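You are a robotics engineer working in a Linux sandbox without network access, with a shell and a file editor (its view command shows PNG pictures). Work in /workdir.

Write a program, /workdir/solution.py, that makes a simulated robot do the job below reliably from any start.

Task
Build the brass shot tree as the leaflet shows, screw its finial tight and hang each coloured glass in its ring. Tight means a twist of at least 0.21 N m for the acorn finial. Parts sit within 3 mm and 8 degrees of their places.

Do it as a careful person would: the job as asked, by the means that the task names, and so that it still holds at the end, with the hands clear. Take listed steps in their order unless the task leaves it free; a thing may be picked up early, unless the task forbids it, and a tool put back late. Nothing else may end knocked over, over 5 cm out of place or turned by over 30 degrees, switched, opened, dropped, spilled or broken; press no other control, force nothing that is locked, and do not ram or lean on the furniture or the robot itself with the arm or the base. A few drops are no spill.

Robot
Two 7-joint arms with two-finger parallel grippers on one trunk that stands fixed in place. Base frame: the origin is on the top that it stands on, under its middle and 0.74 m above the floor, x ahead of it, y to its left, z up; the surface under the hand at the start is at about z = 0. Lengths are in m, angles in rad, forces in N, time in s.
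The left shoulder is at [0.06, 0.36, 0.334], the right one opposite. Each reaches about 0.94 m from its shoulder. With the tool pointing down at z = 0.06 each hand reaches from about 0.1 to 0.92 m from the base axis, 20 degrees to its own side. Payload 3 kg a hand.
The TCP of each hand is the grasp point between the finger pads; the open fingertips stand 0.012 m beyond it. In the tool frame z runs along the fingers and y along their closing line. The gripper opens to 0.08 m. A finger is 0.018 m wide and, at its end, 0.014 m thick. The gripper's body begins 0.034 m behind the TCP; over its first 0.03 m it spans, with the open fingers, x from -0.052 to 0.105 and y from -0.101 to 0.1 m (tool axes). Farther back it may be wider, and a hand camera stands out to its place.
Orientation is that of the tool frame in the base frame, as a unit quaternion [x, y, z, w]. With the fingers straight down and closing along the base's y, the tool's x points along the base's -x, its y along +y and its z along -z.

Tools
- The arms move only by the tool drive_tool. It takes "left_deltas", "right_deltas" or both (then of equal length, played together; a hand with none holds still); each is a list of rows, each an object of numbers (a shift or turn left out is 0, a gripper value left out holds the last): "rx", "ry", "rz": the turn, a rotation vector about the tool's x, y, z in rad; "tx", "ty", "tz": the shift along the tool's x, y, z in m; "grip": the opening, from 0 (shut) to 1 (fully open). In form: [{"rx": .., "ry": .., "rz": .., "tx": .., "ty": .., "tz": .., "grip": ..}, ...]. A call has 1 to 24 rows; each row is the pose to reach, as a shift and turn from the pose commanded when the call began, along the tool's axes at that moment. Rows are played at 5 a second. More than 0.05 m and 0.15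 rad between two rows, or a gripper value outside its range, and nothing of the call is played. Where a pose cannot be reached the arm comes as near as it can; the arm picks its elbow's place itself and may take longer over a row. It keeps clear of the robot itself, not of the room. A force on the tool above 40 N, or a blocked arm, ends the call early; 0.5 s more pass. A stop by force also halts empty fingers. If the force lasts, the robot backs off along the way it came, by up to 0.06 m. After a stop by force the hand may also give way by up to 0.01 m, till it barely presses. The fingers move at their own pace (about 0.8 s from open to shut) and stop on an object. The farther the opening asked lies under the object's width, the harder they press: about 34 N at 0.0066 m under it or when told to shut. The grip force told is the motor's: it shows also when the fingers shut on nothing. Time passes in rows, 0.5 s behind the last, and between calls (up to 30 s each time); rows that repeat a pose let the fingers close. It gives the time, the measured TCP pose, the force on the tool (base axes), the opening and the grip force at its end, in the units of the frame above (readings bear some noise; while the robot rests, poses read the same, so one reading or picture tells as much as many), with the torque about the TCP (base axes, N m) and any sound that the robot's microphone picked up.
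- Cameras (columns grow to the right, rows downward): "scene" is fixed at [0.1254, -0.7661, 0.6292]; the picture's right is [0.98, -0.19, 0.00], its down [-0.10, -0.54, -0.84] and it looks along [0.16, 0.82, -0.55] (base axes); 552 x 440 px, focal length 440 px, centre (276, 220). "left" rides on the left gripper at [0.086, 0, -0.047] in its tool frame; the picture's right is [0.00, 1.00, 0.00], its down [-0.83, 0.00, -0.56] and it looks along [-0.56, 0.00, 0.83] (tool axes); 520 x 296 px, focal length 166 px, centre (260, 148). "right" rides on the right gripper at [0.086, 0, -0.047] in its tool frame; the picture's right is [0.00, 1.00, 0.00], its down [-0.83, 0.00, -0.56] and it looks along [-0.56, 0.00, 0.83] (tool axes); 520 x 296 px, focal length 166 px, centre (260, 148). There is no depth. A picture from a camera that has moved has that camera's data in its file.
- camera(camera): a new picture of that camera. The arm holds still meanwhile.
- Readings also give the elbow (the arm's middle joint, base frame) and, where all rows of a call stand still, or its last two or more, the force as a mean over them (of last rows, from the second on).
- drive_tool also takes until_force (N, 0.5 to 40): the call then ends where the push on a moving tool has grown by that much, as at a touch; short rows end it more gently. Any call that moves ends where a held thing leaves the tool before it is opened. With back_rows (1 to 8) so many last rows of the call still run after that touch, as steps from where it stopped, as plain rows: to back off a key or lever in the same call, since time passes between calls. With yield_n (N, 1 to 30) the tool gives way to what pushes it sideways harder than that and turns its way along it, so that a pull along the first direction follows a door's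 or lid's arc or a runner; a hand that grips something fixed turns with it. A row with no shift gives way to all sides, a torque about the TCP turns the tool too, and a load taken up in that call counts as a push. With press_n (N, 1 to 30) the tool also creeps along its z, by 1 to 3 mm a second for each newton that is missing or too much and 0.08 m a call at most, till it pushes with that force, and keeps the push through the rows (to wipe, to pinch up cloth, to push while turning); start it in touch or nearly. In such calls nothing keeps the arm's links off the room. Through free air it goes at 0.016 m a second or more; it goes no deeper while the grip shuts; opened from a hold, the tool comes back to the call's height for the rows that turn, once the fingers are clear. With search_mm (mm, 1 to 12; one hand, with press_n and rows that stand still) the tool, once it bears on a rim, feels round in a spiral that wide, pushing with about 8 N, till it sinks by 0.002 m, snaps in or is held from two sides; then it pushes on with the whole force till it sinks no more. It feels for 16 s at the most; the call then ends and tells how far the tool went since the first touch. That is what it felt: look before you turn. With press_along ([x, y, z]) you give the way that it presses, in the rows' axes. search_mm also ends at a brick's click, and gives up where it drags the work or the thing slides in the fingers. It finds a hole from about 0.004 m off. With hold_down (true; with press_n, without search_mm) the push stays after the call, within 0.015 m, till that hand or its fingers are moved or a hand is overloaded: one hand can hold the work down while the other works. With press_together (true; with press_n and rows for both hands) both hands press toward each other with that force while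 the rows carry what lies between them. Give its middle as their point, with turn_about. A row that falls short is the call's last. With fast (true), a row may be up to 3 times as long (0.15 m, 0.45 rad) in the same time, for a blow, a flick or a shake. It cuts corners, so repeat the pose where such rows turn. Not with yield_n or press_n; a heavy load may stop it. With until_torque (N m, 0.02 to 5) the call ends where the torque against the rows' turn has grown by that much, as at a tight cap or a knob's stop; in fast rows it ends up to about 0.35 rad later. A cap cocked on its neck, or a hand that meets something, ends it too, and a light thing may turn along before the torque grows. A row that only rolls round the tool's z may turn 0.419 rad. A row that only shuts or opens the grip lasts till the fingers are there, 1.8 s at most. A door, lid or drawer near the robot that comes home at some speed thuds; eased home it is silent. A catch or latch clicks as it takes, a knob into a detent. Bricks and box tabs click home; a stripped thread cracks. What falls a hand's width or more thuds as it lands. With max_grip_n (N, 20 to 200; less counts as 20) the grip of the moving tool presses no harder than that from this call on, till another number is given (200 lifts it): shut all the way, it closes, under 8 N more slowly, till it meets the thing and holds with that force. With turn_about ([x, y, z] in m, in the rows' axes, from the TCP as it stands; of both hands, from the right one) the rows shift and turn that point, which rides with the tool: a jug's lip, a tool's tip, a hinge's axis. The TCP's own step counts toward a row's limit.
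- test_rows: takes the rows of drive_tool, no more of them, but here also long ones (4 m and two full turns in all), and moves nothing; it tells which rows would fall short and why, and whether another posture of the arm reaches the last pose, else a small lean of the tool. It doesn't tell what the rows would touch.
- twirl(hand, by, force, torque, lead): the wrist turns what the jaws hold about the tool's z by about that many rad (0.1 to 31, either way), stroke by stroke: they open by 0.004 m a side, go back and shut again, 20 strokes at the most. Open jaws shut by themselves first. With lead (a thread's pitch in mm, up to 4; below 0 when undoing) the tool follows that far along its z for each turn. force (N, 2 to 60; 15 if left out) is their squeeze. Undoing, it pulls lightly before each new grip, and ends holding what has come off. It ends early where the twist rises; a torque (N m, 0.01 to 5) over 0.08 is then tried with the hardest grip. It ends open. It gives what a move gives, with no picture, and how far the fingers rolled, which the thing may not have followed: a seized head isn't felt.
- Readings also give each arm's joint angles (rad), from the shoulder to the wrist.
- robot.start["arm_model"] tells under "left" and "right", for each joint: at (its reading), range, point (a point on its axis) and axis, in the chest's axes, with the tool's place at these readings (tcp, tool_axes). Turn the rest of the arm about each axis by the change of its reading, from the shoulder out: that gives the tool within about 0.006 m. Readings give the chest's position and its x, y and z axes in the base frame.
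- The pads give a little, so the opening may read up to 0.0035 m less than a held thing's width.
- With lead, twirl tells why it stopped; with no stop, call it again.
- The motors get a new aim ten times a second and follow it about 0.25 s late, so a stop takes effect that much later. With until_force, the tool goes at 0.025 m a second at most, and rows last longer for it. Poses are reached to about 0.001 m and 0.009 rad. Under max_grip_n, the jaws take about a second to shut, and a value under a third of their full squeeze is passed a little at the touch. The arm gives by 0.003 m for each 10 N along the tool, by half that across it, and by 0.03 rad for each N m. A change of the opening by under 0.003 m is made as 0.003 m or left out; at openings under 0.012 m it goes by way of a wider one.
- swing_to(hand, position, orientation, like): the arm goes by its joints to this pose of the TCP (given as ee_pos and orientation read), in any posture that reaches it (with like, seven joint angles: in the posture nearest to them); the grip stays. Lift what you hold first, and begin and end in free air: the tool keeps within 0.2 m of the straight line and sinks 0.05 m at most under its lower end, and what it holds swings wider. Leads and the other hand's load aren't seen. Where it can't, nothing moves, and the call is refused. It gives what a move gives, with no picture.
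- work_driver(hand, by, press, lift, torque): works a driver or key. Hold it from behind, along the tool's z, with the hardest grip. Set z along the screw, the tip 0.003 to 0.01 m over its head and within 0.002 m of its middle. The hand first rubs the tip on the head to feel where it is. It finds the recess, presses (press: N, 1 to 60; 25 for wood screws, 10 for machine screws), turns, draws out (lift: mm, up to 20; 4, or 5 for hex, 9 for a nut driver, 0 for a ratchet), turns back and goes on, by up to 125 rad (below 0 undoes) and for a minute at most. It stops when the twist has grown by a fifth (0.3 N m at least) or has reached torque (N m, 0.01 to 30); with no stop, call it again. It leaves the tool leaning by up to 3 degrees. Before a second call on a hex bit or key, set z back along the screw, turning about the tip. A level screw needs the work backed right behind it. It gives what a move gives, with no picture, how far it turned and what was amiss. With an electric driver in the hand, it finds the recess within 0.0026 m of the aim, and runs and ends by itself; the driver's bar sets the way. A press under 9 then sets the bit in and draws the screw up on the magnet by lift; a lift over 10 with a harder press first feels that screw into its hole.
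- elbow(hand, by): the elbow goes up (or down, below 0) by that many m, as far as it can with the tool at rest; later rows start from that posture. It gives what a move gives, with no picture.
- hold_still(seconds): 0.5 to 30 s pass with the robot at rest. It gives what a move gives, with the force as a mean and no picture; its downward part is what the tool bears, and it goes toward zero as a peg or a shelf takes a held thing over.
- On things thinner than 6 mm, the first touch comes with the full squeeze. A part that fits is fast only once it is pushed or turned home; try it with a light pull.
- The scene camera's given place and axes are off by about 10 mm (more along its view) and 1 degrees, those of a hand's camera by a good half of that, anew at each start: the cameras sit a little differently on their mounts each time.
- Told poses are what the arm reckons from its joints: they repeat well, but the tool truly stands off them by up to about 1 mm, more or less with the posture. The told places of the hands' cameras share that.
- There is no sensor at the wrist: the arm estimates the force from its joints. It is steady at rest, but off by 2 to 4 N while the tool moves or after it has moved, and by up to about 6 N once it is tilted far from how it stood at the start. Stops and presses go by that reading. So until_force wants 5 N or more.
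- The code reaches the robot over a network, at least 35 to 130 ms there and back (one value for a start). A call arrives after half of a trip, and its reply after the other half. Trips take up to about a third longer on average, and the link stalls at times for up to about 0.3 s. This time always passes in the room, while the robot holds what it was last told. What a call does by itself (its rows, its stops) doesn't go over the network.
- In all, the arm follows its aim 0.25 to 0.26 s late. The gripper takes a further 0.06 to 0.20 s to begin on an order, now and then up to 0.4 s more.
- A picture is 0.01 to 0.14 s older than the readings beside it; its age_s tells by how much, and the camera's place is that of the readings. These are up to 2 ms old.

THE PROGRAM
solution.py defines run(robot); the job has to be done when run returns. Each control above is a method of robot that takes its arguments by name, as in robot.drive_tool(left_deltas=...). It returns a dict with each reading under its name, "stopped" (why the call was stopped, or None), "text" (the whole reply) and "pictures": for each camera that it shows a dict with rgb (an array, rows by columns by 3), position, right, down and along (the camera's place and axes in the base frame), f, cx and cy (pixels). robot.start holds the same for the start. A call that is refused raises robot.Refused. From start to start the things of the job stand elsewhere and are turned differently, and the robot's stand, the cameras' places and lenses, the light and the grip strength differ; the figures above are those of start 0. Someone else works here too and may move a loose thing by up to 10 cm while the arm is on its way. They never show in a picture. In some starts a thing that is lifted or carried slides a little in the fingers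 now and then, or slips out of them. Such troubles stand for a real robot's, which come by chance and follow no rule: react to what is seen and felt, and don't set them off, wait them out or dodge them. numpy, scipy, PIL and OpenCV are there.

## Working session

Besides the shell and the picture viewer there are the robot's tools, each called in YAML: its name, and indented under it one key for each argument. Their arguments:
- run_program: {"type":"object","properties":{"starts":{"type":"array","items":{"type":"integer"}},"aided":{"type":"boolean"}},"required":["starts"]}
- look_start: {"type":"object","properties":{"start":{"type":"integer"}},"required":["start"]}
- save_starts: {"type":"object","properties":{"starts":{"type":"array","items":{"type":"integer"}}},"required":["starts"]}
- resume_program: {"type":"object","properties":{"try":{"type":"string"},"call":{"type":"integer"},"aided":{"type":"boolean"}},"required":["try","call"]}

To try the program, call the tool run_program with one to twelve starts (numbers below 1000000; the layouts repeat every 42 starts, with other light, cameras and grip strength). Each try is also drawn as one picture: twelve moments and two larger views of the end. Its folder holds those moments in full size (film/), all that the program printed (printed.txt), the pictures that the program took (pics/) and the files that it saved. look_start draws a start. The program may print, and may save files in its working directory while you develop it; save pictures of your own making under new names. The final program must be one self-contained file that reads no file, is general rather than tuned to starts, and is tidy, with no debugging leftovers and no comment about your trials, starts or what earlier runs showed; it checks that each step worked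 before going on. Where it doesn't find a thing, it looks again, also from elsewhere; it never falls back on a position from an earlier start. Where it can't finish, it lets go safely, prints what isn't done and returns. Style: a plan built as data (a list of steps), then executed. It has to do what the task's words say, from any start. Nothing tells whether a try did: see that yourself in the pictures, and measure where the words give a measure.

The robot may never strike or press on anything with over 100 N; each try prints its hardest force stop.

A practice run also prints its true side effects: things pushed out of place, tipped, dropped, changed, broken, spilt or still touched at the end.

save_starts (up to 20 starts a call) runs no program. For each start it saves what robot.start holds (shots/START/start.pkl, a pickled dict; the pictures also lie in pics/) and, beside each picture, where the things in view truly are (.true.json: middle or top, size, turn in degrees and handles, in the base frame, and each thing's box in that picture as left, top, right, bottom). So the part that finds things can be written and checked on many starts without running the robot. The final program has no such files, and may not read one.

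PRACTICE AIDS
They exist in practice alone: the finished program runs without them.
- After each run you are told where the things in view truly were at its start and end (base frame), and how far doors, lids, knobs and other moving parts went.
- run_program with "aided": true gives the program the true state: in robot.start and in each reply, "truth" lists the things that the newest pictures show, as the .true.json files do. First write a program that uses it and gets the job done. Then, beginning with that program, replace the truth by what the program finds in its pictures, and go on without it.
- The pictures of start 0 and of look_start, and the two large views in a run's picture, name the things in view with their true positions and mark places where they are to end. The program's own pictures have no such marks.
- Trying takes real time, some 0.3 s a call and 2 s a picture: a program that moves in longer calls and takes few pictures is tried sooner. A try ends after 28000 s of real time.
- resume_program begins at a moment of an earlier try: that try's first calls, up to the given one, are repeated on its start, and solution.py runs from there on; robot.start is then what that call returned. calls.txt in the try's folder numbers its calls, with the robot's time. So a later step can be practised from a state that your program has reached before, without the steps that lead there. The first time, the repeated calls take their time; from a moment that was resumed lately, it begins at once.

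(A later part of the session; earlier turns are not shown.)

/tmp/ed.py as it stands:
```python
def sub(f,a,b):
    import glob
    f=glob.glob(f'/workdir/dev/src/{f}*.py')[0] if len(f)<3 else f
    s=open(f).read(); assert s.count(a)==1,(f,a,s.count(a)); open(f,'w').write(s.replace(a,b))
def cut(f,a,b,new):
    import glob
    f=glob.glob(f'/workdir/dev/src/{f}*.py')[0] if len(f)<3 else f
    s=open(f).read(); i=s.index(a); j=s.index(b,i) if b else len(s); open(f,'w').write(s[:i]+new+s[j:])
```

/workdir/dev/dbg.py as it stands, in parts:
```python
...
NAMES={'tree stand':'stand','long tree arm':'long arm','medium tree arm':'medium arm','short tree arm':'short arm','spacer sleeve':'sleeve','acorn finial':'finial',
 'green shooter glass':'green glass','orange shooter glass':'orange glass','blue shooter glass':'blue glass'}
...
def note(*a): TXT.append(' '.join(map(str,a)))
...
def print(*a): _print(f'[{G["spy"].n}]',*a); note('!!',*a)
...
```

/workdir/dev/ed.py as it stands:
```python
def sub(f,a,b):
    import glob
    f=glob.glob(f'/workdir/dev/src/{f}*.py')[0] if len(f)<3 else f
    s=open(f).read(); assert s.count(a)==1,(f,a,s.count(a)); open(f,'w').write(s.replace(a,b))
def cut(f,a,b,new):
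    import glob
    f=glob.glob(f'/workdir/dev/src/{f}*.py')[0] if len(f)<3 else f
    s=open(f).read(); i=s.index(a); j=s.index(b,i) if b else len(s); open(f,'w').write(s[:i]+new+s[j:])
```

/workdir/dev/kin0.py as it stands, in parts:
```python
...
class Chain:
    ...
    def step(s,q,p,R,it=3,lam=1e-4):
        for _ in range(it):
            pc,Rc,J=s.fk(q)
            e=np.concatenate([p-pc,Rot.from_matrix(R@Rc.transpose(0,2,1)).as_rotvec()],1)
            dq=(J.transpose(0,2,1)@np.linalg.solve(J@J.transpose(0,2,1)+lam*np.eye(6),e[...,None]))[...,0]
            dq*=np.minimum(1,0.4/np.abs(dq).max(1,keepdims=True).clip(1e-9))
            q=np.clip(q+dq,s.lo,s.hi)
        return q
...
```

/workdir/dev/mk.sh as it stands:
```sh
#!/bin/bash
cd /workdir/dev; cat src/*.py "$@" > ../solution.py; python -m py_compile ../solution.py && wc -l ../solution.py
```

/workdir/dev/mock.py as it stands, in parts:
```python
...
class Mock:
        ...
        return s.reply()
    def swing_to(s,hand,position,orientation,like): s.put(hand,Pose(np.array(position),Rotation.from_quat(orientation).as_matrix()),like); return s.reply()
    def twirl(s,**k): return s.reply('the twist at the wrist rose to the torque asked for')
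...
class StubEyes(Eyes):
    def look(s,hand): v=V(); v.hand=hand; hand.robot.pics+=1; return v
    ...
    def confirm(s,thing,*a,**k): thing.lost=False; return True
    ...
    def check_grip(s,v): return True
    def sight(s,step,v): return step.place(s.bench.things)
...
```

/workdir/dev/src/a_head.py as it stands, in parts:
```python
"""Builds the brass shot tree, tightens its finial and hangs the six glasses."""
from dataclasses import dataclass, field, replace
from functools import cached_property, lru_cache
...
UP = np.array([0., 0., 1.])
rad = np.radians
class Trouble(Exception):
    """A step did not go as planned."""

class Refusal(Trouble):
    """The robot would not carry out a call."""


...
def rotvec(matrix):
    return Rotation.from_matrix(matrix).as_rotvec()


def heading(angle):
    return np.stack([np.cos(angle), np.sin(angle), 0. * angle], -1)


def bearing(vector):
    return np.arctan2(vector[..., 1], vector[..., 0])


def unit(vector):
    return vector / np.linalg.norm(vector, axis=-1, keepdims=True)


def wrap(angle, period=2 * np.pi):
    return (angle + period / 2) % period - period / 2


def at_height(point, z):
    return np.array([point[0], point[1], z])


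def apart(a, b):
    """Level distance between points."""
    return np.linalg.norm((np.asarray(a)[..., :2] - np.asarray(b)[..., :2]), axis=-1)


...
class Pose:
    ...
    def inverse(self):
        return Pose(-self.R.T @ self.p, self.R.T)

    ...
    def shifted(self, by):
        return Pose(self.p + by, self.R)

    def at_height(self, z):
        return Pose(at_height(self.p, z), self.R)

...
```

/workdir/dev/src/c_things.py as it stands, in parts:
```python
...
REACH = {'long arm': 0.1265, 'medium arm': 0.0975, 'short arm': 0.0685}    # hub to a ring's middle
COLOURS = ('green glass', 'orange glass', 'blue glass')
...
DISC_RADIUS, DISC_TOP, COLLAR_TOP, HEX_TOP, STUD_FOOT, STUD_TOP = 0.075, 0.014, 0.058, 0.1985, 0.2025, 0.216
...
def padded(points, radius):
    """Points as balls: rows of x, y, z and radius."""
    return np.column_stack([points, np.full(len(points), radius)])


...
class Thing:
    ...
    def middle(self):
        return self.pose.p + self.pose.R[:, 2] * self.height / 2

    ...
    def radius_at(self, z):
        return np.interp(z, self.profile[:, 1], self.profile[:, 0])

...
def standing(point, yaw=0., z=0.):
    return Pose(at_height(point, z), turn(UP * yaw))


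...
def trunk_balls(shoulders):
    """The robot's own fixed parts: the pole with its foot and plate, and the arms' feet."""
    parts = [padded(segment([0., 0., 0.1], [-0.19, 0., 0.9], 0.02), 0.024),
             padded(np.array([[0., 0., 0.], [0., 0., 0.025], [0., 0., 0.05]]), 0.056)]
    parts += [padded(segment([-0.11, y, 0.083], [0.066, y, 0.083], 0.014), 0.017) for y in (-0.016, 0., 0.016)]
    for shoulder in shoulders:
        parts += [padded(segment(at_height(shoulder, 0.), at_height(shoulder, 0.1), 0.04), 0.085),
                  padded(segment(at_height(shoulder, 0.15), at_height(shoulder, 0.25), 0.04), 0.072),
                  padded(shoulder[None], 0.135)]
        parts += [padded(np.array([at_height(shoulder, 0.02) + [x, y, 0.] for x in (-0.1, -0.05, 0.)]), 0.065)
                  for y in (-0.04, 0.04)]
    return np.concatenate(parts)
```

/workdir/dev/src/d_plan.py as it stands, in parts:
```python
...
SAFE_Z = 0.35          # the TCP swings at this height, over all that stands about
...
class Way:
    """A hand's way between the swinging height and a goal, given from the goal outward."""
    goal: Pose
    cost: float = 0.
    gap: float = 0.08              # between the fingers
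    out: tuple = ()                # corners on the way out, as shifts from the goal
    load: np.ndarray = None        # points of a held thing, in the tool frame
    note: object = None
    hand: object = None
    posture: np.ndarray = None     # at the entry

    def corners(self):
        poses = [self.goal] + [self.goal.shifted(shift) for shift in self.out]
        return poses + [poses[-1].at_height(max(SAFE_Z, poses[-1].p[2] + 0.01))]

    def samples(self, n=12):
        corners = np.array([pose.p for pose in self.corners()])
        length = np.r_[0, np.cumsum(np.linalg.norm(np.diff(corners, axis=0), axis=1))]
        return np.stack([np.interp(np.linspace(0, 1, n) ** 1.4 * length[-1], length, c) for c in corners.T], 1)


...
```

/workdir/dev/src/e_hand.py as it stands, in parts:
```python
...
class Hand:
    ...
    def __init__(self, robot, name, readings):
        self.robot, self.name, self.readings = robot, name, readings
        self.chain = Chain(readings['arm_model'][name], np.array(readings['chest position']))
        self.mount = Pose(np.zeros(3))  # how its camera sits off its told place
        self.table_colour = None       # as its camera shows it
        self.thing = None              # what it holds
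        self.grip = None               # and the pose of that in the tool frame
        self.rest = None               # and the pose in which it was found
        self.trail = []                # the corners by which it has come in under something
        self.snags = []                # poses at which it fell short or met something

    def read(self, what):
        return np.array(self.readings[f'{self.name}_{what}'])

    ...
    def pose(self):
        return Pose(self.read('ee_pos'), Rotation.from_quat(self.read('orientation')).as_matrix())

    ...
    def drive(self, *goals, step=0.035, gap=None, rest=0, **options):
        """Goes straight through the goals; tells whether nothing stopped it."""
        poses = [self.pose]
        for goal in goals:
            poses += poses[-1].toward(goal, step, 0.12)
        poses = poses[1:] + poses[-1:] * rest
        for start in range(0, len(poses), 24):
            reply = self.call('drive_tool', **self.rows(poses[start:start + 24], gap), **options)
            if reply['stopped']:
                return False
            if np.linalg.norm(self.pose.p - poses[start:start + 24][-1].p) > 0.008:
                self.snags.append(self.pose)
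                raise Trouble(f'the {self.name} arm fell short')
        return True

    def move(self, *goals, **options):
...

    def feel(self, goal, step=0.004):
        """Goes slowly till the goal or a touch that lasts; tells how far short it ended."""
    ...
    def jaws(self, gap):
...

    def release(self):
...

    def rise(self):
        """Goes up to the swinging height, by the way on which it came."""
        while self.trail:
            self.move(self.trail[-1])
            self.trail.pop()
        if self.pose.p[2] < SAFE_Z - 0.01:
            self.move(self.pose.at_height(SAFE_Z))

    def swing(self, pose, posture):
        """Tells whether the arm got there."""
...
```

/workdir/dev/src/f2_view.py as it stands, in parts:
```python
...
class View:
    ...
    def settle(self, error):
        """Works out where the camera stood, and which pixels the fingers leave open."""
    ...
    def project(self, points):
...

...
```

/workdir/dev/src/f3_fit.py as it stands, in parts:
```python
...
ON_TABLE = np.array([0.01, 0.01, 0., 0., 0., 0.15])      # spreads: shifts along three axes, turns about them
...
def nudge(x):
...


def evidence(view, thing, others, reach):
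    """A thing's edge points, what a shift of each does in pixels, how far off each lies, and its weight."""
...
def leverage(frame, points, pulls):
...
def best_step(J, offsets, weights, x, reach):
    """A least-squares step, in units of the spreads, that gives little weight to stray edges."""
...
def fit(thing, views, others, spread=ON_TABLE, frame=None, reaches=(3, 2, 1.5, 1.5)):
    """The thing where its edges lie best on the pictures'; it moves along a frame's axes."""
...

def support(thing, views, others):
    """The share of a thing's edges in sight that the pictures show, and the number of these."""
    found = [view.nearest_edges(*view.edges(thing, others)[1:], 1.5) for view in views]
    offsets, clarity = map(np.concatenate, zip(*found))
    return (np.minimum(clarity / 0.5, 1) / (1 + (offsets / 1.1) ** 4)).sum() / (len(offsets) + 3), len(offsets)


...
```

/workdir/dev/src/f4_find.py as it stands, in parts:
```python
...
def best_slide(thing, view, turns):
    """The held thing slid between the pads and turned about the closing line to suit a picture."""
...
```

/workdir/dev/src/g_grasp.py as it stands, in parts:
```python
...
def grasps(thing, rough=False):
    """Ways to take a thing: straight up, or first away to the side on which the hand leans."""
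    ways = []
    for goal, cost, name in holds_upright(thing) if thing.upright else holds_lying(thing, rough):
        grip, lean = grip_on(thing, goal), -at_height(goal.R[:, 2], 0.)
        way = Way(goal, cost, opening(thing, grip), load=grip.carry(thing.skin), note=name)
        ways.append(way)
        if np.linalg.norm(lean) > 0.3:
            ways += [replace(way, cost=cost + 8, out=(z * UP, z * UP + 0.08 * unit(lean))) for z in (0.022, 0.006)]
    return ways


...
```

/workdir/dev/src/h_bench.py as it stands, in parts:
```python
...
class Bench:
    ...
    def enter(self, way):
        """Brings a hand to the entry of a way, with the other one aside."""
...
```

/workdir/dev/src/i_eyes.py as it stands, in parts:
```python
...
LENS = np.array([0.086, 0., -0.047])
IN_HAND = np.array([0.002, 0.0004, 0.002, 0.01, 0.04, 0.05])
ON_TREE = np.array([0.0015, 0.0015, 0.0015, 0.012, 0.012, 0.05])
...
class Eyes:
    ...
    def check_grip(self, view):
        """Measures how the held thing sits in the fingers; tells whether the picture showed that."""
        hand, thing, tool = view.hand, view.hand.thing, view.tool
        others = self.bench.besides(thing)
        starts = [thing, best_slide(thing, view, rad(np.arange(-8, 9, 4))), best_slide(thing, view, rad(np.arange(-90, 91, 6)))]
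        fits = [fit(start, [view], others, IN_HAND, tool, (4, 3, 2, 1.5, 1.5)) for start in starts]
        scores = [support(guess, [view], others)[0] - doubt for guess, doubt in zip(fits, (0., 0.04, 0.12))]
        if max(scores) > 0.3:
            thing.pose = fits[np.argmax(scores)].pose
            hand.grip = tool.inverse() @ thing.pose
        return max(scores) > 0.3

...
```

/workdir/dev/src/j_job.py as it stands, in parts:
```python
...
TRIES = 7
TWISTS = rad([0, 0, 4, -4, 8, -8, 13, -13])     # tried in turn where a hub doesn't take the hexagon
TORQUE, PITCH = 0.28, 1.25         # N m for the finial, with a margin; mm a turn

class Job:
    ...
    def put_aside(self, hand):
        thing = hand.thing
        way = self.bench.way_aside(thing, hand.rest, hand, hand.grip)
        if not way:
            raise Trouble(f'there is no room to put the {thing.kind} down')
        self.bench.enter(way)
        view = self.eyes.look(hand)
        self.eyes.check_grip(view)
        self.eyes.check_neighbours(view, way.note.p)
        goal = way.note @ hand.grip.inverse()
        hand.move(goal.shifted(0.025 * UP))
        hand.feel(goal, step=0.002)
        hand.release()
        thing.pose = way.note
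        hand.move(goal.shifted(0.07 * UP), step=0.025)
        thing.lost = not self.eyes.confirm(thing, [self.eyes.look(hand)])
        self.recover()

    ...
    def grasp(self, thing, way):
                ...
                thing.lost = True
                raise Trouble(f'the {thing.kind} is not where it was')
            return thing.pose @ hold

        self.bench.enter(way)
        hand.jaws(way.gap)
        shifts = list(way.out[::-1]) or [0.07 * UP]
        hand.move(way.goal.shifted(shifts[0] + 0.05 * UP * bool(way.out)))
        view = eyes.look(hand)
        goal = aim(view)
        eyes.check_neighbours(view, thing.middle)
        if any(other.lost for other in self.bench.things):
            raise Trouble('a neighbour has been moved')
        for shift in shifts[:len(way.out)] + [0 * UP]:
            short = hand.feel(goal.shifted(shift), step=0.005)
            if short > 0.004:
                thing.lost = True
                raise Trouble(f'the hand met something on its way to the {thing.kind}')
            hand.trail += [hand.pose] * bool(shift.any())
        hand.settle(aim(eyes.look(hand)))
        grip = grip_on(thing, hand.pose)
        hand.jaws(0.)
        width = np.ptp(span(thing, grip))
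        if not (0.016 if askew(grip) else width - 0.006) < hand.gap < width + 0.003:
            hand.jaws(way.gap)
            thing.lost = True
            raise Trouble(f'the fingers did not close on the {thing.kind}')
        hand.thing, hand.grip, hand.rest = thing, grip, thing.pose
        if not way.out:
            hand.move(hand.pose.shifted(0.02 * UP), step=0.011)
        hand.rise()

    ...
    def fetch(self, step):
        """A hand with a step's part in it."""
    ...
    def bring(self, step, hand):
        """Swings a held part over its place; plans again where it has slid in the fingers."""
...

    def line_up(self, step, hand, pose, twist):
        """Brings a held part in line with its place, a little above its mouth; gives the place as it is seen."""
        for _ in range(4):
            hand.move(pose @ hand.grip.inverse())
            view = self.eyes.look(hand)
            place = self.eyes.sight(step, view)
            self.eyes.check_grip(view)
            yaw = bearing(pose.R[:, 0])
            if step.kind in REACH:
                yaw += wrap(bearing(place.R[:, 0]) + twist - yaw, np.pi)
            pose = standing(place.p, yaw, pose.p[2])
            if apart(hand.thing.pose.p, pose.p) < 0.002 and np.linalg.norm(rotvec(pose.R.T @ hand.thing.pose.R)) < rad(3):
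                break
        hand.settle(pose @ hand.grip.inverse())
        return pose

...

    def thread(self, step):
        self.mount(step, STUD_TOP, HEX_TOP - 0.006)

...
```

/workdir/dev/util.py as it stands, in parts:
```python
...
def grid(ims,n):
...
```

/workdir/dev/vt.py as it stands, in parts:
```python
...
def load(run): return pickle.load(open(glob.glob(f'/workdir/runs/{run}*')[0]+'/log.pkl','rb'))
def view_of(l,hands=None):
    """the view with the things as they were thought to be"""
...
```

View /workdir/v/a.png

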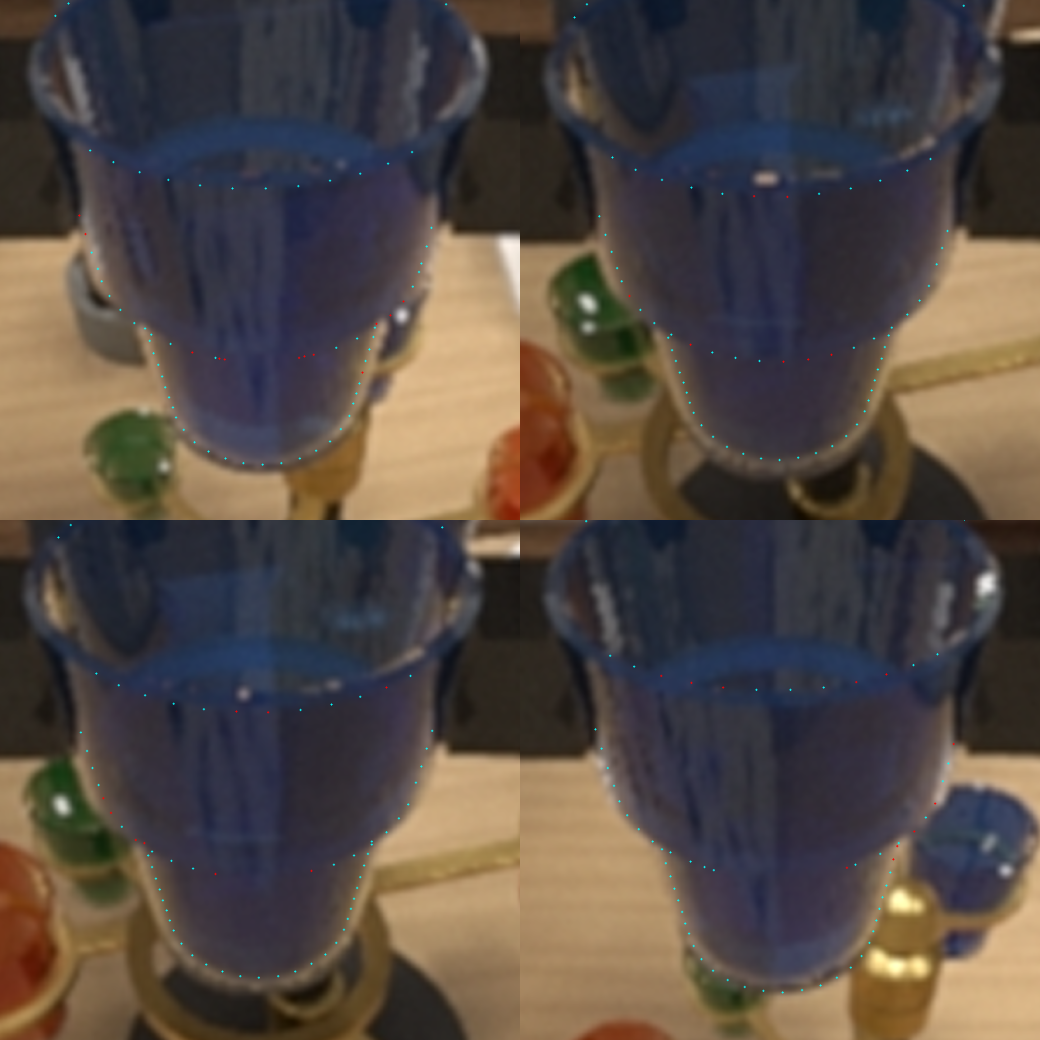

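```bash
cd /workdir/dev; cat > /tmp/t4.py <<'EOF'
exec(open('/workdir/dev/vt.py').read())
L=load('033_start0')['log']
def truth_pose(v,t):
    T=min([x for x in v.truth if NAMES.get(x['name'])==t.kind],key=lambda x:np.linalg.norm(t.middle-x['centre'])); return T
V=[]
for l in L:
    for what,k in l['uses']:
        if l['things'][k][0] in COLOURS and what in('grip','confirm'):
            v=view_of(l); t=v.things[k]; T=truth_pose(v,t)
            if np.linalg.norm(v.camera.p-T['centre'])<0.125 and T['tilt']<2: t.pose=standing(T['centre'],0.,T['centre'][2]-0.029); V.append((v,t,what))
print(len(V))
# radial profile of edge strength, for flanks at several heights and for the near side of the foot
rows=[]
for v,t,w in V:
    t2=fit(t,[v],[],np.array([0.0004,0.0004,0.0003,0.004,0.004,0]),reaches=(2,2)); 
    d=unit(at_height(t2.pose.p-v.camera.p,0)); s=np.cross(UP,d)
    X=t2.pose.p+np.arange(-0.03,0.03,0.0002)[None,:,None]*s+np.arange(0.07,-0.03,-0.0002)[:,None,None]*UP
    im=cv2.remap(v.rgb,v.project(X).astype(np.float32),None,cv2.INTER_CUBIC).clip(0,255).astype(np.uint8); rows.append(im)
cv2.imwrite('/workdir/v/a.png',cv2.resize(grid([r[100:] for r in rows[:15]],5),None,fx=0.8,fy=0.8,interpolation=cv2.INTER_AREA)[...,::-1])
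R=np.arange(0.012,0.027,0.0003)
for z in (0.004,0.012,0.02,0.036,0.044):
    acc=np.zeros(len(R))
    for v,t,w in V:
        to=at_height(v.camera.p-t.pose.p,0); a=bearing(to); D=np.linalg.norm(to); prof=[]
        for side in (1,-1):
            P=t.pose.p+z*UP+R[:,None]*heading(a+side*np.arccos((R-0.08*(v.camera.p[2]-t.pose.p[2]-z))/D))
            px=v.project(P).astype(np.float32)[None]; x,y=(cv2.remap(s_,px,None,cv2.INTER_CUBIC)[0] for s_ in v.slopes); g=np.sqrt((x*x+y*y).sum(1)); prof.append(g/(g+0.05))
        acc+=np.sum(prof,0)
    print(z,'model %.1f'%(t.radius_at(z)*1e3),' '.join('%.1f:%d'%(r*1e3,a*50/len(V)) for r,a in zip(R,acc) if abs(r-t.radius_at(z))<0.0025))
EOF
python /tmp/t4.py
```

```text
25
0.004 model 15.9 13.5:57 13.8:60 14.1:62 14.4:64 14.7:66 15.0:68 15.3:68 15.6:68 15.9:66 16.2:65 16.5:66 16.8:66 17.1:64 17.4:62 17.7:57 18.0:52 18.3:46
0.012 model 16.7 14.4:61 14.7:63 15.0:65 15.3:68 15.6:69 15.9:69 16.2:68 16.5:68 16.8:67 17.1:64 17.4:62 17.7:61 18.0:60 18.3:55 18.6:51 18.9:46
0.02 model 17.4 15.0:51 15.3:53 15.6:53 15.9:55 16.2:56 16.5:57 16.8:59 17.1:60 17.4:61 17.7:59 18.0:59 18.3:59 18.6:53 18.9:53 19.2:53 19.5:51 19.8:50
0.036 model 22.2 19.8:47 20.1:48 20.4:50 20.7:52 21.0:55 21.3:58 21.6:59 21.9:59 22.2:60 22.5:59 22.8:59 23.1:58 23.4:56 23.7:53 24.0:51 24.3:49 24.6:49
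0.044 model 22.8 20.4:53 20.7:54 21.0:52 21.3:54 21.6:55 21.9:55 22.2:55 22.5:53 22.8:51 23.1:50 23.4:50 23.7:47 24.0:44 24.3:40 24.6:36 24.9:33 25.2:30/tmp/t4.py:26: RuntimeWarning: invalid value encountered in arccos
  P=t.pose.p+z*UP+R[:,None]*heading(a+side*np.arccos((R-0.08*(v.camera.p[2]-t.pose.p[2]-z))/D))
```

View /workdir/v/a.png

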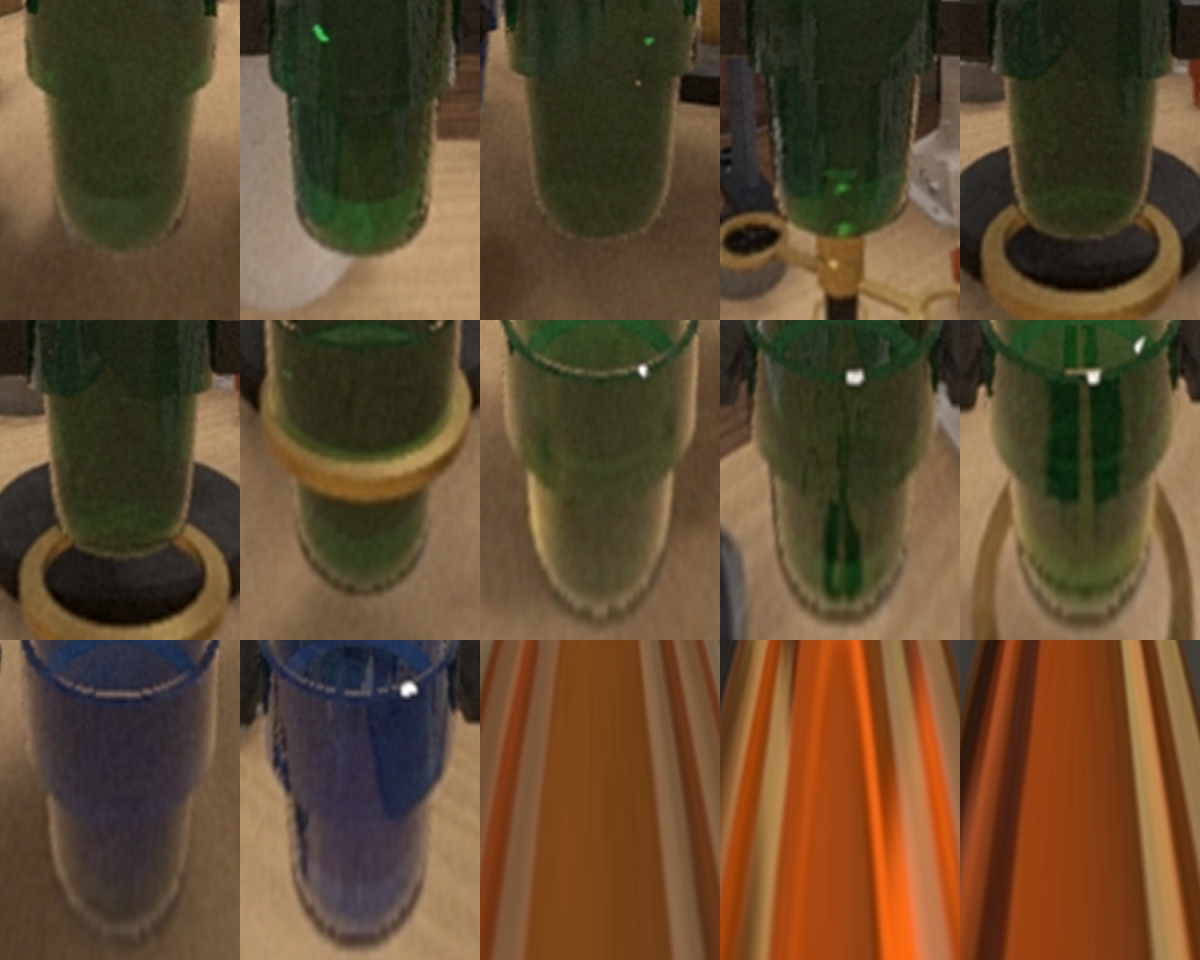

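```bash
cd /workdir/dev; cat > /tmp/t5.py <<'EOF'
exec(open('/workdir/dev/vt.py').read())
SW=0.;WT=1.
def fit(thing, views, others, spread=ON_TABLE, frame=None, reaches=(3, 2, 1.5, 1.5)):
    frame = frame or Pose(thing.pose.p)
    rest, x = frame.inverse() @ thing.pose, np.zeros(7)
    for reach in reaches:
        points, pulls, offsets, weights = map(np.concatenate, zip(*(evidence(v, thing, others, reach) for v in views)))
        outward=np.sign((pulls*(points-thing.middle)).sum(1))*np.linalg.norm(pulls,axis=1)
        x[6]=0
        x += best_step(np.column_stack([leverage(frame, points, pulls) * spread,outward*SW]), offsets, weights*WT, x, reach)
        thing = replace(thing, pose=frame @ nudge(x[:6] * spread) @ rest)
    return thing
D=[]
for run in ('031','032','033_start0'):
  L=load(run)['log']; first=None; prev=None
  for l in L:
    if l['held'] is None: first=None
    if l['held'] is not None and first is None: first=l['grip']
    for what,k in l['uses']:
        if what in('grip','confirm') and not l['things'][k][2]:
            v=view_of(l); t=v.things[k]
            if what=='grip': t.pose=v.tool@Pose(*first)
            T=min([x for x in v.truth if NAMES.get(x['name'])==t.kind],key=lambda x:np.linalg.norm(t.middle-x['centre']))
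            if np.linalg.norm(t.middle-T['centre'])<0.007: D.append((what,v,t,T,[o for o in v.things if o is not t]))
def ev(shape,what,spread=None):
    E=[]
    for w,v,t,T,o in D:
        if w==what and t.shape==shape:
            g=t if spread is False else fit(t,[v],o,IN_HAND if spread is None else spread,v.tool,(4,3,2,1.5,1.5)) if w=='grip' else fit(t,[v],o,reaches=(5,3,2,1.5,1.5))
            e=g.middle-T['centre']; d=unit(at_height(v.tool.p-v.camera.p,0)); tl=np.degrees(np.arccos(g.pose.R[2,2].clip(-1,1)))
            E.append([e@d*1e3,e@np.cross(UP,d)*1e3,e[2]*1e3,tl-T['tilt']])
    E=np.array(E); print(shape,what,len(E),'SW',SW,'WT',WT,'mean',E.mean(0).round(1),'rms',np.sqrt((E**2).mean(0)).round(1),'max',abs(E).max(0).round(1))
for shape in ('glass','hub','sleeve'):
    ev(shape,'grip',False)
    for SW,WT in ((0,1),(0.001,1),(0.001,0.3),(0,0.1),(0.001,0.1),(0.001,0.03)): ev(shape,'grip')
for shape in ('glass','hub'):
    ev(shape,'confirm',False)
    for SW,WT in ((0,1),(0.001,1),(0.001,0.1)): ev(shape,'confirm')
EOF
python /tmp/t5.py
```

```text
glass grip 27 SW 0.0 WT 1.0 mean [ 0.1 -0.1 -0.  -0. ] rms [1.  0.4 0.4 0.3] max [2.1 1.  0.9 0.9]
glass grip 27 SW 0 WT 1 mean [ 0.3  0.  -0.5  0.2] rms [0.8 0.5 0.8 0.8] max [1.9 1.4 1.8 1.5]
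glass grip 27 SW 0.001 WT 1 mean [-0.1 -0.  -0.2  0.3] rms [0.9 0.5 0.5 0.9] max [2.3 1.2 1.1 1.6]
glass grip 27 SW 0.001 WT 0.3 mean [ 0.   0.  -0.2  0.3] rms [0.8 0.5 0.5 0.8] max [2.1 1.1 1.  1.5]
glass grip 27 SW 0 WT 0.1 mean [ 0.2 -0.  -0.4  0.2] rms [0.7 0.4 0.7 0.7] max [2.  1.2 1.5 1.5]
glass grip 27 SW 0.001 WT 0.1 mean [-0.  -0.  -0.2  0.3] rms [0.8 0.4 0.5 0.7] max [1.9 1.1 1.  1.3]
glass grip 27 SW 0.001 WT 0.03 mean [ 0.  -0.  -0.2  0.1] rms [0.9 0.4 0.5 0.6] max [1.7 1.  1.1 1.1]
hub grip 19 SW 0.001 WT 0.03 mean [0.2 0.  1.2 0.2] rms [0.9 0.3 2.6 0.3] max [2.2 0.6 6.  0.7]
hub grip 19 SW 0 WT 1 mean [ 1.2 -0.1  0.2  0.3] rms [1.9 0.5 1.9 1.2] max [4.3 1.1 4.6 2.3]
hub grip 19 SW 0.001 WT 1 mean [ 0.6 -0.1  0.7  0.4] rms [1.4 0.5 3.  1.1] max [2.7 1.  7.8 2.2]
hub grip 19 SW 0.001 WT 0.3 mean [ 0.7 -0.1  0.8  0.3] rms [1.3 0.4 2.9 1. ] max [2.4 0.9 8.2 1.9]
hub grip 19 SW 0 WT 0.1 mean [ 0.8 -0.1  0.7  0.2] rms [1.2 0.4 2.4 0.6] max [2.6 0.7 6.  1.4]
hub grip 19 SW 0.001 WT 0.1 mean [ 0.7 -0.1  0.8  0.3] rms [1.2 0.4 2.6 0.6] max [2.3 0.7 6.8 1.4]
hub grip 19 SW 0.001 WT 0.03 mean [ 0.5 -0.   0.9  0.3] rms [1.  0.3 2.4 0.5] max [2.3 0.6 6.  1.3]
sleeve grip 12 SW 0.001 WT 0.03 mean [ 0.7 -0.  -0.1  0.1] rms [1.2 0.3 0.3 0.3] max [2.4 0.5 0.6 0.5]
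sleeve grip 12 SW 0 WT 1 mean [ 1.2  0.3 -0.4  0.2] rms [1.3 0.4 0.5 0.8] max [2.  0.7 0.9 1.7]
sleeve grip 12 SW 0.001 WT 1 mean [ 0.6  0.3 -0.   0.5] rms [0.8 0.4 0.4 1.1] max [2.5 0.7 0.9 2.1]
sleeve grip 12 SW 0.001 WT 0.3 mean [ 0.6  0.3 -0.   0.2] rms [0.9 0.3 0.4 0.6] max [2.4 0.6 0.9 1.1]
sleeve grip 12 SW 0 WT 0.1 mean [ 0.9  0.2 -0.3  0.2] rms [1.  0.3 0.4 0.5] max [1.5 0.6 0.8 1.1]
sleeve grip 12 SW 0.001 WT 0.1 mean [ 0.7  0.2 -0.1  0.1] rms [1.  0.3 0.4 0.4] max [2.2 0.6 0.9 0.8]
sleeve grip 12 SW 0.001 WT 0.03 mean [ 0.7  0.1 -0.1  0.1] rms [1.  0.2 0.4 0.3] max [2.1 0.5 0.8 0.6]
glass confirm 27 SW 0.001 WT 0.03 mean [-0.2  0.1 -0.   0. ] rms [0.9 0.6 0.  0. ] max [1.9 1.4 0.  0. ]
glass confirm 27 SW 0 WT 1 mean [-0.5  0.1 -0.   0. ] rms [1.  0.5 0.  0. ] max [1.9 1.4 0.  0. ]
glass confirm 27 SW 0.001 WT 1 mean [-0.5  0.1 -0.   0. ] rms [1.  0.5 0.  0. ] max [1.9 1.4 0.  0. ]
glass confirm 27 SW 0.001 WT 0.1 mean [-0.6  0.1 -0.   0. ] rms [1.  0.5 0.  0. ] max [1.9 1.4 0.  0. ]
hub confirm 19 SW 0.001 WT 0.1 mean [-0.   0.  -0.1  0. ] rms [0.5 0.6 0.1 0. ] max [1.1 1.1 0.1 0. ]
hub confirm 19 SW 0 WT 1 mean [ 0.1 -0.2 -0.1  0. ] rms [0.8 0.7 0.1 0. ] max [1.5 1.1 0.1 0. ]
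hub confirm 19 SW 0.001 WT 1 mean [ 0.1 -0.2 -0.1  0. ] rms [0.9 0.7 0.1 0. ] max [1.5 1.3 0.1 0. ]
hub confirm 19 SW 0.001 WT 0.1 mean [ 0.1 -0.2 -0.1  0. ] rms [0.9 0.7 0.1 0. ] max [1.5 1.3 0.1 0. ]
```

```bash
cd /workdir/dev; grep -h "grip .* arm\|grip sleeve\|grip finial" ../runs/03[123]_start0/log.txt | cut -c8-130; sed -n '/STEP thread the long/,/STEP thread the sleeve/p' ../runs/033_start0/log.txt | tail -22 | cut -c1-150
```

```text
long arm True sup 0.82/162 slide (-2.1 -0.2 1.5) [ 0.2  2.  -0.8] ERR (1.2 1.5 -1.1) yaw 0.3 tilt 2/0
long arm True sup 0.83/161 slide (-0.3 -0.2 1.1) [0.1 0.4 0.2] ERR (1.2 2.2 -1.5) yaw 0.8 tilt 0/2
sleeve True sup 0.75/56 slide (-0.5 0.1 0.4) [-0.1  0.  -0.1] ERR (0.8 -1.1 -0.6) tilt 0/0
sleeve True sup 0.72/56 slide (-0.1 0.2 0.0) [ 0.   0.  -0.1] ERR (0.4 -0.7 -0.4) tilt 0/0
medium arm True sup 0.79/222 slide (-0.6 0.2 2.5) [0.8 0.1 0.5] ERR (-0.0 0.8 -0.5) yaw 0.2 tilt 1/0
medium arm True sup 0.80/229 slide (0.1 -0.2 -0.4) [ 0.4 -0.3  0. ] ERR (-0.0 1.2 0.1) yaw -0.7 tilt 0/1
sleeve True sup 0.85/57 slide (-1.7 0.5 0.9) [-0.2  0.6  0.3] ERR (-1.3 -1.4 -0.4) tilt 1/0
sleeve True sup 0.83/58 slide (-0.7 0.3 -0.2) [ 0.   0.5 -0.7] ERR (-1.0 -1.5 -0.7) tilt 1/1
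short arm True sup 0.80/301 slide (-1.2 -0.5 -0.2) [-0.2 -1.2 -0.2] ERR (0.3 -0.4 -0.5) yaw -0.1 tilt 1/0
short arm True sup 0.82/298 slide (0.3 -0.3 -0.1) [-0.   0.   0.1] ERR (1.0 -0.6 -0.6) yaw 0.5 tilt 0/1
finial True sup 0.34/79 slide (-5.0 1.3 1.5) [-0.9  4.  -1.7] ERR (-0.6 0.8 0.5) tilt 104/92
long arm True sup 0.78/167 slide (0.4 -0.6 5.9) [-0.2 -2.2 -4.1] ERR (-0.1 0.1 0.1) yaw -0.1 tilt 2/0
long arm True sup 0.82/171 slide (-1.4 0.1 1.0) [ 0.7  2.  -0.4] ERR (1.0 0.9 -0.8) yaw -0.1 tilt 2/2
long arm True sup 0.84/171 slide (0.2 -0.1 -0.4) [0.5 0.1 0.1] ERR (0.5 0.0 -0.9) yaw -0.3 tilt 0/1
sleeve True sup 0.81/56 slide (-0.2 0.2 0.5) [ 0.2  0.3 -0. ] ERR (0.6 -1.1 0.1) tilt 0/0
sleeve True sup 0.73/56 slide (-0.2 -0.2 0.2) [ 0.2 -0.1  0.1] ERR (0.6 -1.3 -1.0) tilt 0/0
medium arm True sup 0.77/224 slide (-0.9 -0.0 0.2) [ 0.9 -0.   0.3] ERR (0.5 0.9 -0.8) yaw -0.2 tilt 1/0
medium arm True sup 0.79/228 slide (0.2 -0.4 0.2) [ 0.2 -0.1 -0.1] ERR (0.9 0.9 -0.1) yaw -0.0 tilt 0/1
sleeve True sup 0.77/57 slide (0.6 0.4 -0.1) [ 0.   1.6 -0.1] ERR (-1.2 -0.1 -0.5) tilt 2/0
sleeve True sup 0.78/58 slide (-0.1 0.5 0.4) [ 0.1 -0.2 -0.3] ERR (-1.5 -0.5 -0.2) tilt 0/2
short arm True sup 0.81/255 slide (-0.0 0.1 0.0) [ 0.5 -0.1  0. ] ERR (0.3 -0.3 -0.3) yaw -0.1 tilt 1/0
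short arm True sup 0.82/257 slide (0.0 -0.1 0.0) [0.1 0.1 0. ] ERR (0.1 -0.1 -0.3) yaw -0.1 tilt 0/0
finial True sup 0.70/49 slide (-0.5 0.6 1.4) [-0.   0.2 -0.4] ERR (1.7 0.6 1.2) tilt 102/105
finial True sup 0.65/56 slide (-1.5 0.1 1.4) [-0.   4.2 -0. ] ERR (0.3 -0.4 -0.3) tilt 106/107
finial False sup 0.11/58 slide (-0.0 0.0 -0.0) [0. 0. 0.] ERR (4.1 -2.2 -15.5) tilt 102/45
finial False sup 0.11/58 slide (-0.0 0.0 -0.0) [0. 0. 0.] ERR (4.8 -3.0 -15.2) tilt 102/41
finial False sup 0.13/57 slide (-0.0 0.0 -0.0) [0. 0. 0.] ERR (4.1 -1.8 -15.8) tilt 102/41
finial False sup 0.12/57 slide (-0.0 0.0 -0.0) [0. 0. 0.] ERR (4.3 -2.0 -15.5) tilt 102/41
finial False sup 0.14/57 slide (-0.0 0.0 -0.0) [0. 0. 0.] ERR (4.4 -1.8 -16.3) tilt 102/41
finial False sup 0.08/56 slide (-0.0 0.0 -0.0) [0. 0. 0.] ERR (4.4 -2.6 -15.4) tilt 102/41
long arm True sup 0.85/159 slide (-1.8 -0.3 0.4) [ 0.4  2.  -0.9] ERR (1.6 2.0 -1.9) yaw 0.5 tilt 2/0
long arm True sup 0.81/168 slide (-0.7 -0.3 3.3) [ 0.1 -0.7 -0.5] ERR (1.6 1.0 -0.9) yaw 0.6 tilt 1/2
sleeve True sup 0.73/56 slide (-1.3 0.0 0.4) [-0.2 -0.  -0. ] ERR (0.1 -0.8 -0.9) tilt 0/0
sleeve True sup 0.75/56 slide (0.5 -0.0 -0.4) [-0.   0.1  0. ] ERR (0.8 -0.6 -0.1) tilt 0/0
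medium arm True sup 0.79/231 slide (-0.7 0.0 0.0) [0.8 0.1 0.8] ERR (0.3 0.4 -0.4) yaw -0.1 tilt 1/0
medium arm True sup 0.80/230 slide (-0.5 0.2 0.6) [ 0.2 -0.   0.2] ERR (0.5 0.7 -0.4) yaw -0.6 tilt 1/0
sleeve True sup 0.83/58 slide (-0.8 0.2 0.5) [-0.1  0.6  0.4] ERR (-1.5 -1.3 -0.6) tilt 0/0
sleeve True sup 0.83/57 slide (-0.7 0.2 0.3) [ 0.   0.5 -0.6] ERR (-0.9 -1.0 -0.4) tilt 1/0
short arm True sup 0.83/256 slide (0.2 0.2 -0.8) [0.7 0.1 0. ] ERR (0.6 -0.3 0.6) yaw -0.6 tilt 1/0
short arm True sup 0.83/255 slide (-0.3 -0.4 -0.2) [ 0. -0.  0.] ERR (0.1 -0.3 0.0) yaw 0.0 tilt 0/0
finial True sup 0.62/86 slide (0.6 -0.7 -0.6) [-0.8  5.2 -1.5] ERR (-1.0 1.7 0.9) tilt 103/102
finial True sup 0.69/61 slide (-0.9 0.6 1.8) [-0.1 -1.1 -1. ] ERR (-0.3 -1.2 0.9) tilt 1/1
finial True sup 0.70/46 slide (2.2 -0.3 -0.7) [ 0.   1.  -0.1] ERR (0.8 -0.6 -1.7) tilt 1/1
finial True sup 0.69/42 slide (0.8 -0.1 -0.9) [ 0.   0.1 -0.1] ERR (0.8 0.1 -1.5) tilt 0/1
    [58] drive r [0.3199, 0.1713, 0.0359] F[0.4, -0.7, -2.4] g0.0278 t126.4 
    [59] drive r [0.3201, 0.1712, 0.3499] F[-0.2, -0.3, -2.3] g0.0278 t128.8 
    [60] swing r [0.2859, 0.0443, 0.3498] F[1.1, -0.5, -1.6] g0.0278 t130.5 
    [61] pic 16 right
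  sight stand sup 0.73/236 shift (0.1 -0.6 0.0) ERR (0.5 -0.3 0.0) yaw -0.3 tilt 0/0
  grip long arm True sup 0.85/159 slide (-1.8 -0.3 0.4) [ 0.4  2.  -0.9] ERR (1.6 2.0 -1.9) yaw 0.5 tilt 2/0
    [62] drive r [0.2844, 0.042, 0.2451] F[0.7, -0.5, -0.9] g0.0278 t132.7 
    [63] pic 17 right
  sight stand sup 0.73/222 shift (0.2 -0.2 0.0) ERR (0.5 -0.3 0.0) yaw -0.3 tilt 0/0
  grip long arm True sup 0.81/168 slide (-0.7 -0.3 3.3) [ 0.1 -0.7 -0.5] ERR (1.6 1.0 -0.9) yaw 0.6 tilt 1/2
    [64] drive r [0.2848, 0.0428, 0.2474] F[-0.3, -0.5, -2.5] g0.0278 t134.2 
    [65] drive r [0.2846, 0.043, 0.2483] F[-0.1, -0.8, -2.0] g0.0278 t135.1 
    [66] drive r [0.2847, 0.0429, 0.2393] F[-0.1, -0.5, -1.3] g0.0278 t136.3 6.0
    [67] drive r [0.2853, 0.0431, 0.2169] F[1.2, 2.5, -0.5] g0.0278 t139.2 6.0 stopped in row 12 (right hand): the force on the tool changed by as muc
    [68] drive r [0.2852, 0.0432, 0.2117] F[2.1, 3.4, -1.5] g0.0278 t140.9 7.0 stopped in row 5 (right hand): the force on the tool changed by as much
    [69] drive r [0.2852, 0.0433, 0.2086] F[2.2, 2.8, -2.9] g0.0278 t142.3 8.0 stopped in row 4 (right hand): the force on the tool changed by as much
    [70] drive r [0.2855, 0.0437, 0.2052] F[1.6, 3.7, -2.3] g0.0278 t143.9 8.0 stopped in row 5 (right hand): the force on the tool changed by as much
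    [71] drive r [0.2856, 0.0437, 0.2055] F[0.6, -0.4, -0.1] g0.0458 t145.3  heard: thud
    [72] drive r [0.284, 0.0416, 0.2501] F[1.2, 0.1, -0.2] g0.0458 t146.7 
    [73] pic 18 right
  confirm long arm True like 0.88 shift (1.0 -0.0 -0.4) ERR (1.5 -0.3 -0.5) yaw 0.4 tilt 1/0
STEP thread the sleeve call 73 cpu 46
```

```bash
cd /workdir/dev; cat > /tmp/p5.py <<'EOF'
from ed import *
cut('f3','def fit(','def support','''def fit(thing, views, others, spread=ON_TABLE, frame=None, reaches=(3, 2, 1.5, 1.5), swelling=0.):
    """The thing where its edges lie best on the pictures'.

    It moves along a frame's axes; with swelling, its outline may look so much too wide or narrow."""
    frame = frame or Pose(thing.pose.p)
    rest, x = frame.inverse() @ thing.pose, np.zeros(6)
    for reach in reaches:
        points, pulls, offsets, weights = map(np.concatenate, zip(*(evidence(v, thing, others, reach) for v in views)))
        outward = np.sign((pulls * (points - thing.middle)).sum(1)) * np.linalg.norm(pulls, axis=1)
        J = np.column_stack([leverage(frame, points, pulls) * spread, outward * swelling])
        x += best_step(J, offsets, weights, np.r_[x, 0.], reach)[:6]
        thing = replace(thing, pose=frame @ nudge(x * spread) @ rest)
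    return thing


''')
sub('i',"IN_HAND = np.array([0.002, 0.0004, 0.002, 0.01, 0.04, 0.05])","IN_HAND = np.array([0.001, 0.0002, 0.001, 0.005, 0.02, 0.025])")
cut('i',"        starts = [thing, best_slide","        scores =","""        starts = [replace(thing, pose=tool @ hand.first_grip)]
        starts += [best_slide(thing, view, rad(np.arange(-most, most + 1, step))) for most, step in ((8, 4), (90, 6))]
        fits = [fit(start, [view], others, IN_HAND, tool, (4, 3, 2, 1.5, 1.5), 0.0005) for start in starts]
""")
sub('e',"""        self.rest = None               # and the pose in which it was found
""","""        self.first_grip = None         # and that pose as it was taken
        self.rest = None               # and the pose in which it was found
""")
sub('j',"hand.thing, hand.grip, hand.rest = thing, grip, thing.pose","hand.thing, hand.grip, hand.first_grip, hand.rest = thing, grip, grip, thing.pose")
cut('e','    def rise','    def swing','''    def rise(self):
        """Goes up by the way on which it came, as near to the swinging height as it gets."""
        while self.trail:
            self.move(self.trail.pop())
        if self.pose.p[2] < SAFE_Z - 0.01:
            with suppress(FellShort):
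                self.move(self.pose.at_height(SAFE_Z))

''')
sub('e',"raise Trouble(f'the {self.name} arm fell short')","raise FellShort(f'the {self.name} arm fell short')")
sub('a','''class Refusal(Trouble):''','''class FellShort(Trouble):
    """An arm could not reach a pose."""


class Refusal(Trouble):''')
sub('a','from dataclasses','from contextlib import suppress\nfrom dataclasses')
sub('c','padded(shoulder[None], 0.135)','padded(shoulder[None], 0.155)')
sub('g',"""            ways += [replace(way, cost=cost + 8, out=(z * UP, z * UP + 0.08 * unit(lean))) for z in (0.022, 0.006)]
""","""            ways += [replace(way, cost=cost + 8, out=(z * UP, z * UP + back * unit(lean)))
                     for z, back in ((0.022, 0.08), (0.006, 0.08), (0.006, 0.14))]
""")
sub('j',"""TWISTS = rad([0, 0, 4, -4, 8, -8, 13, -13])     # tried in turn where a hub doesn't take the hexagon
TORQUE, PITCH = 0.28, 1.25 ""","""TWISTS = rad([0, 4, -4, 8, -8, 13, -13])        # tried in turn where a hub doesn't take the hexagon
PROBES = np.array([(0, 0), (1, 0), (-1, 0), (0, 1), (0, -1), (1.7, 0), (-1.7, 0)])    # where a part misses its mouth
SLACK = {'hub': 0.0015, 'sleeve': 0.002, 'finial': 0.0015, 'glass': 0.003}            # the unit of these
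TORQUE, PITCH = 0.3, 1.25 """)
cut('j','    def line_up','    def thread','''    def line_up(self, step, hand, pose, twist, probe):
        """Brings a held part in line with its place as that is seen, a little above its mouth."""
        offset = hand.pose.R[:, 1] * probe[1] + np.cross(hand.pose.R[:, 1], UP) * probe[0]
        for _ in range(4):
            hand.move(pose @ hand.grip.inverse())
            view = self.eyes.look(hand)
            place = self.eyes.sight(step, view)
            self.eyes.check_grip(view)
            yaw = bearing(pose.R[:, 0])
            if step.kind in REACH:
                yaw += wrap(bearing(place.R[:, 0]) + twist - yaw, np.pi)
            pose = standing(place.p + offset, yaw, pose.p[2])
            error = pose.inverse() @ hand.thing.pose
            if apart(error.p, UP) < 0.003 and np.linalg.norm(rotvec(error.R)) < rad(4):
                break
        hand.settle(pose @ hand.grip.inverse())
        return pose

    def insert(self, step, hand, end, mouth, enough):
        """Lowers a held part toward a pose till it is deep enough; where it catches, it tries a little off."""
        thing, pose, twists, probes = hand.thing, end.at_height(mouth + 0.012), list(TWISTS), list(PROBES)
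        while twists and probes:
            pose = self.line_up(step, hand, pose, twists[0], probes[0] * SLACK[thing.shape])
            hand.feel(pose.at_height(mouth + 0.003) @ hand.grip.inverse())
            hand.feel(pose.at_height(end.p[2]) @ hand.grip.inverse(), step=0.0025)
            if thing.pose.p[2] < max(enough, end.p[2] + 0.0015):
                return
            print(f'{step}: it stopped at a height of {thing.pose.p[2]:.4f}')
            (twists if step.kind in REACH and thing.pose.p[2] < HEX_TOP + 0.002 else probes).pop(0)
            hand.move(hand.pose.shifted((pose.p[2] - thing.pose.p[2]) * UP), step=0.01)
        raise Trouble(f'the {thing.kind} does not go on')

    def mount(self, step, mouth, enough, push=0.):
        """Puts a step's part in its place, unless it is there."""
        if step in self.parts and self.parts[step].placed:
            return
        hand = self.fetch(step)
        thing, way = hand.thing, self.bring(step, hand)
        try:
            self.insert(step, hand, way.note.shifted(-push * UP), mouth, enough)
            hand.release()
        finally:
            if not hand.thing:
                place = step.place(self.bench.things)
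                thing.pose = place if step.kind in REACH else Pose(place.p)
                thing.placed = thing.lost = True
        hand.move(hand.pose.shifted(0.045 * UP), step=0.015)
        if not self.eyes.confirm(thing, [self.eyes.look(hand)], ON_TREE):
            raise Trouble(f'the {thing.kind} is not seen in its place')

''')
EOF
python /tmp/p5.py; ./mk.sh dbg.py; export OMP_NUM_THREADS=1; (python mock.py "[3]" > /tmp/m1.txt 2>&1 &  python mock.py "[31]" > /tmp/m2.txt 2>&1; wait); cat /tmp/m1.txt /tmp/m2.txt
```

```text
1950 ../solution.py
thread the long arm: there is no way to take the sleeve
thread the long arm: there is no way to take the sleeve
3 FAIL could not thread the long arm calls 34 pics 14 cpu 22 (lay 14)
31 ok calls 281 pics 88 cpu 63 (lay 14) R:lon-12 L:sle-62 L:med-11 L:sle-48 L:sho-12 L:blu-12 R:fin+24 L:fin-24 L:gre+12 R:gre R:ora L:ora L:blu+24 R:blu
```

```bash
cd /workdir/dev; cat > /tmp/p6.py <<'EOF'
from ed import *
sub('d',"""    load: np.ndarray = None        # points""","""    drift: float = 0.              # how far ahead it goes as it rises to the swinging height
    load: np.ndarray = None        # points""")
sub('d',"""        return poses + [poses[-1].at_height(max(SAFE_Z, poses[-1].p[2] + 0.01))]
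""","""        top = max(SAFE_Z, poses[-1].p[2] + 0.01)
        over = poses[-1].at_height(min(top, poses[-1].p[2] + 0.07))
        return poses + [over, over.at_height(top).shifted([self.drift, 0., 0.])]
""")
sub('g',"""            ways += [replace(way, cost=cost + 8, out=(z * UP, z * UP + back * unit(lean)))
                     for z, back in ((0.022, 0.08), (0.006, 0.08), (0.006, 0.14))]
    return ways
""","""            ways += [replace(way, cost=cost + 8, out=(z * UP, z * UP + 0.08 * unit(lean))) for z in (0.022, 0.006)]
    near_robot = thing.middle[0] < 0.22
    return ways + [replace(way, cost=way.cost + 2, drift=0.1) for way in ways if near_robot]
""")
cut('j',"        self.bench.enter(way)\n        hand.jaws(way.gap)\n        shifts","        view = eyes.look(hand)","""        *corners, over, entry = way.corners()
        self.bench.enter(way)
        hand.jaws(way.gap)
        hand.trail = [entry]
        hand.move(over)
""")
cut('j',"        for shift in shifts[:len","        hand.settle(aim","""        for corner in corners[::-1]:
            hand.trail.append(hand.pose)
            if hand.feel(goal.shifted(corner.p - way.goal.p), step=0.005) > 0.004:
                thing.lost = True
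                raise Trouble(f'the hand met something on its way to the {thing.kind}')
""")
EOF
python /tmp/p6.py; ./mk.sh dbg.py; export OMP_NUM_THREADS=1; (python mock.py "[3]" > /tmp/m1.txt 2>&1 &  python mock.py "[31]" > /tmp/m2.txt 2>&1; wait); cat /tmp/m1.txt /tmp/m2.txt
```

```text
1953 ../solution.py
3 ok calls 295 pics 88 cpu 51 (lay 15) R:sle-48 R:fin+18 L:lon R:sle R:med L:sle R:sho+12 L:fin-18 L:gre-12 R:gre-12 L:ora-12 L:ora L:blu-12 R:blu
31 ok calls 288 pics 88 cpu 53 (lay 11) R:lon-12 R:sle+24 L:med-11 L:sle-62 L:sho-12 L:blu-12 R:fin+24 L:fin-24 L:gre+12 R:gre R:ora L:ora L:blu+24 R:blu
```

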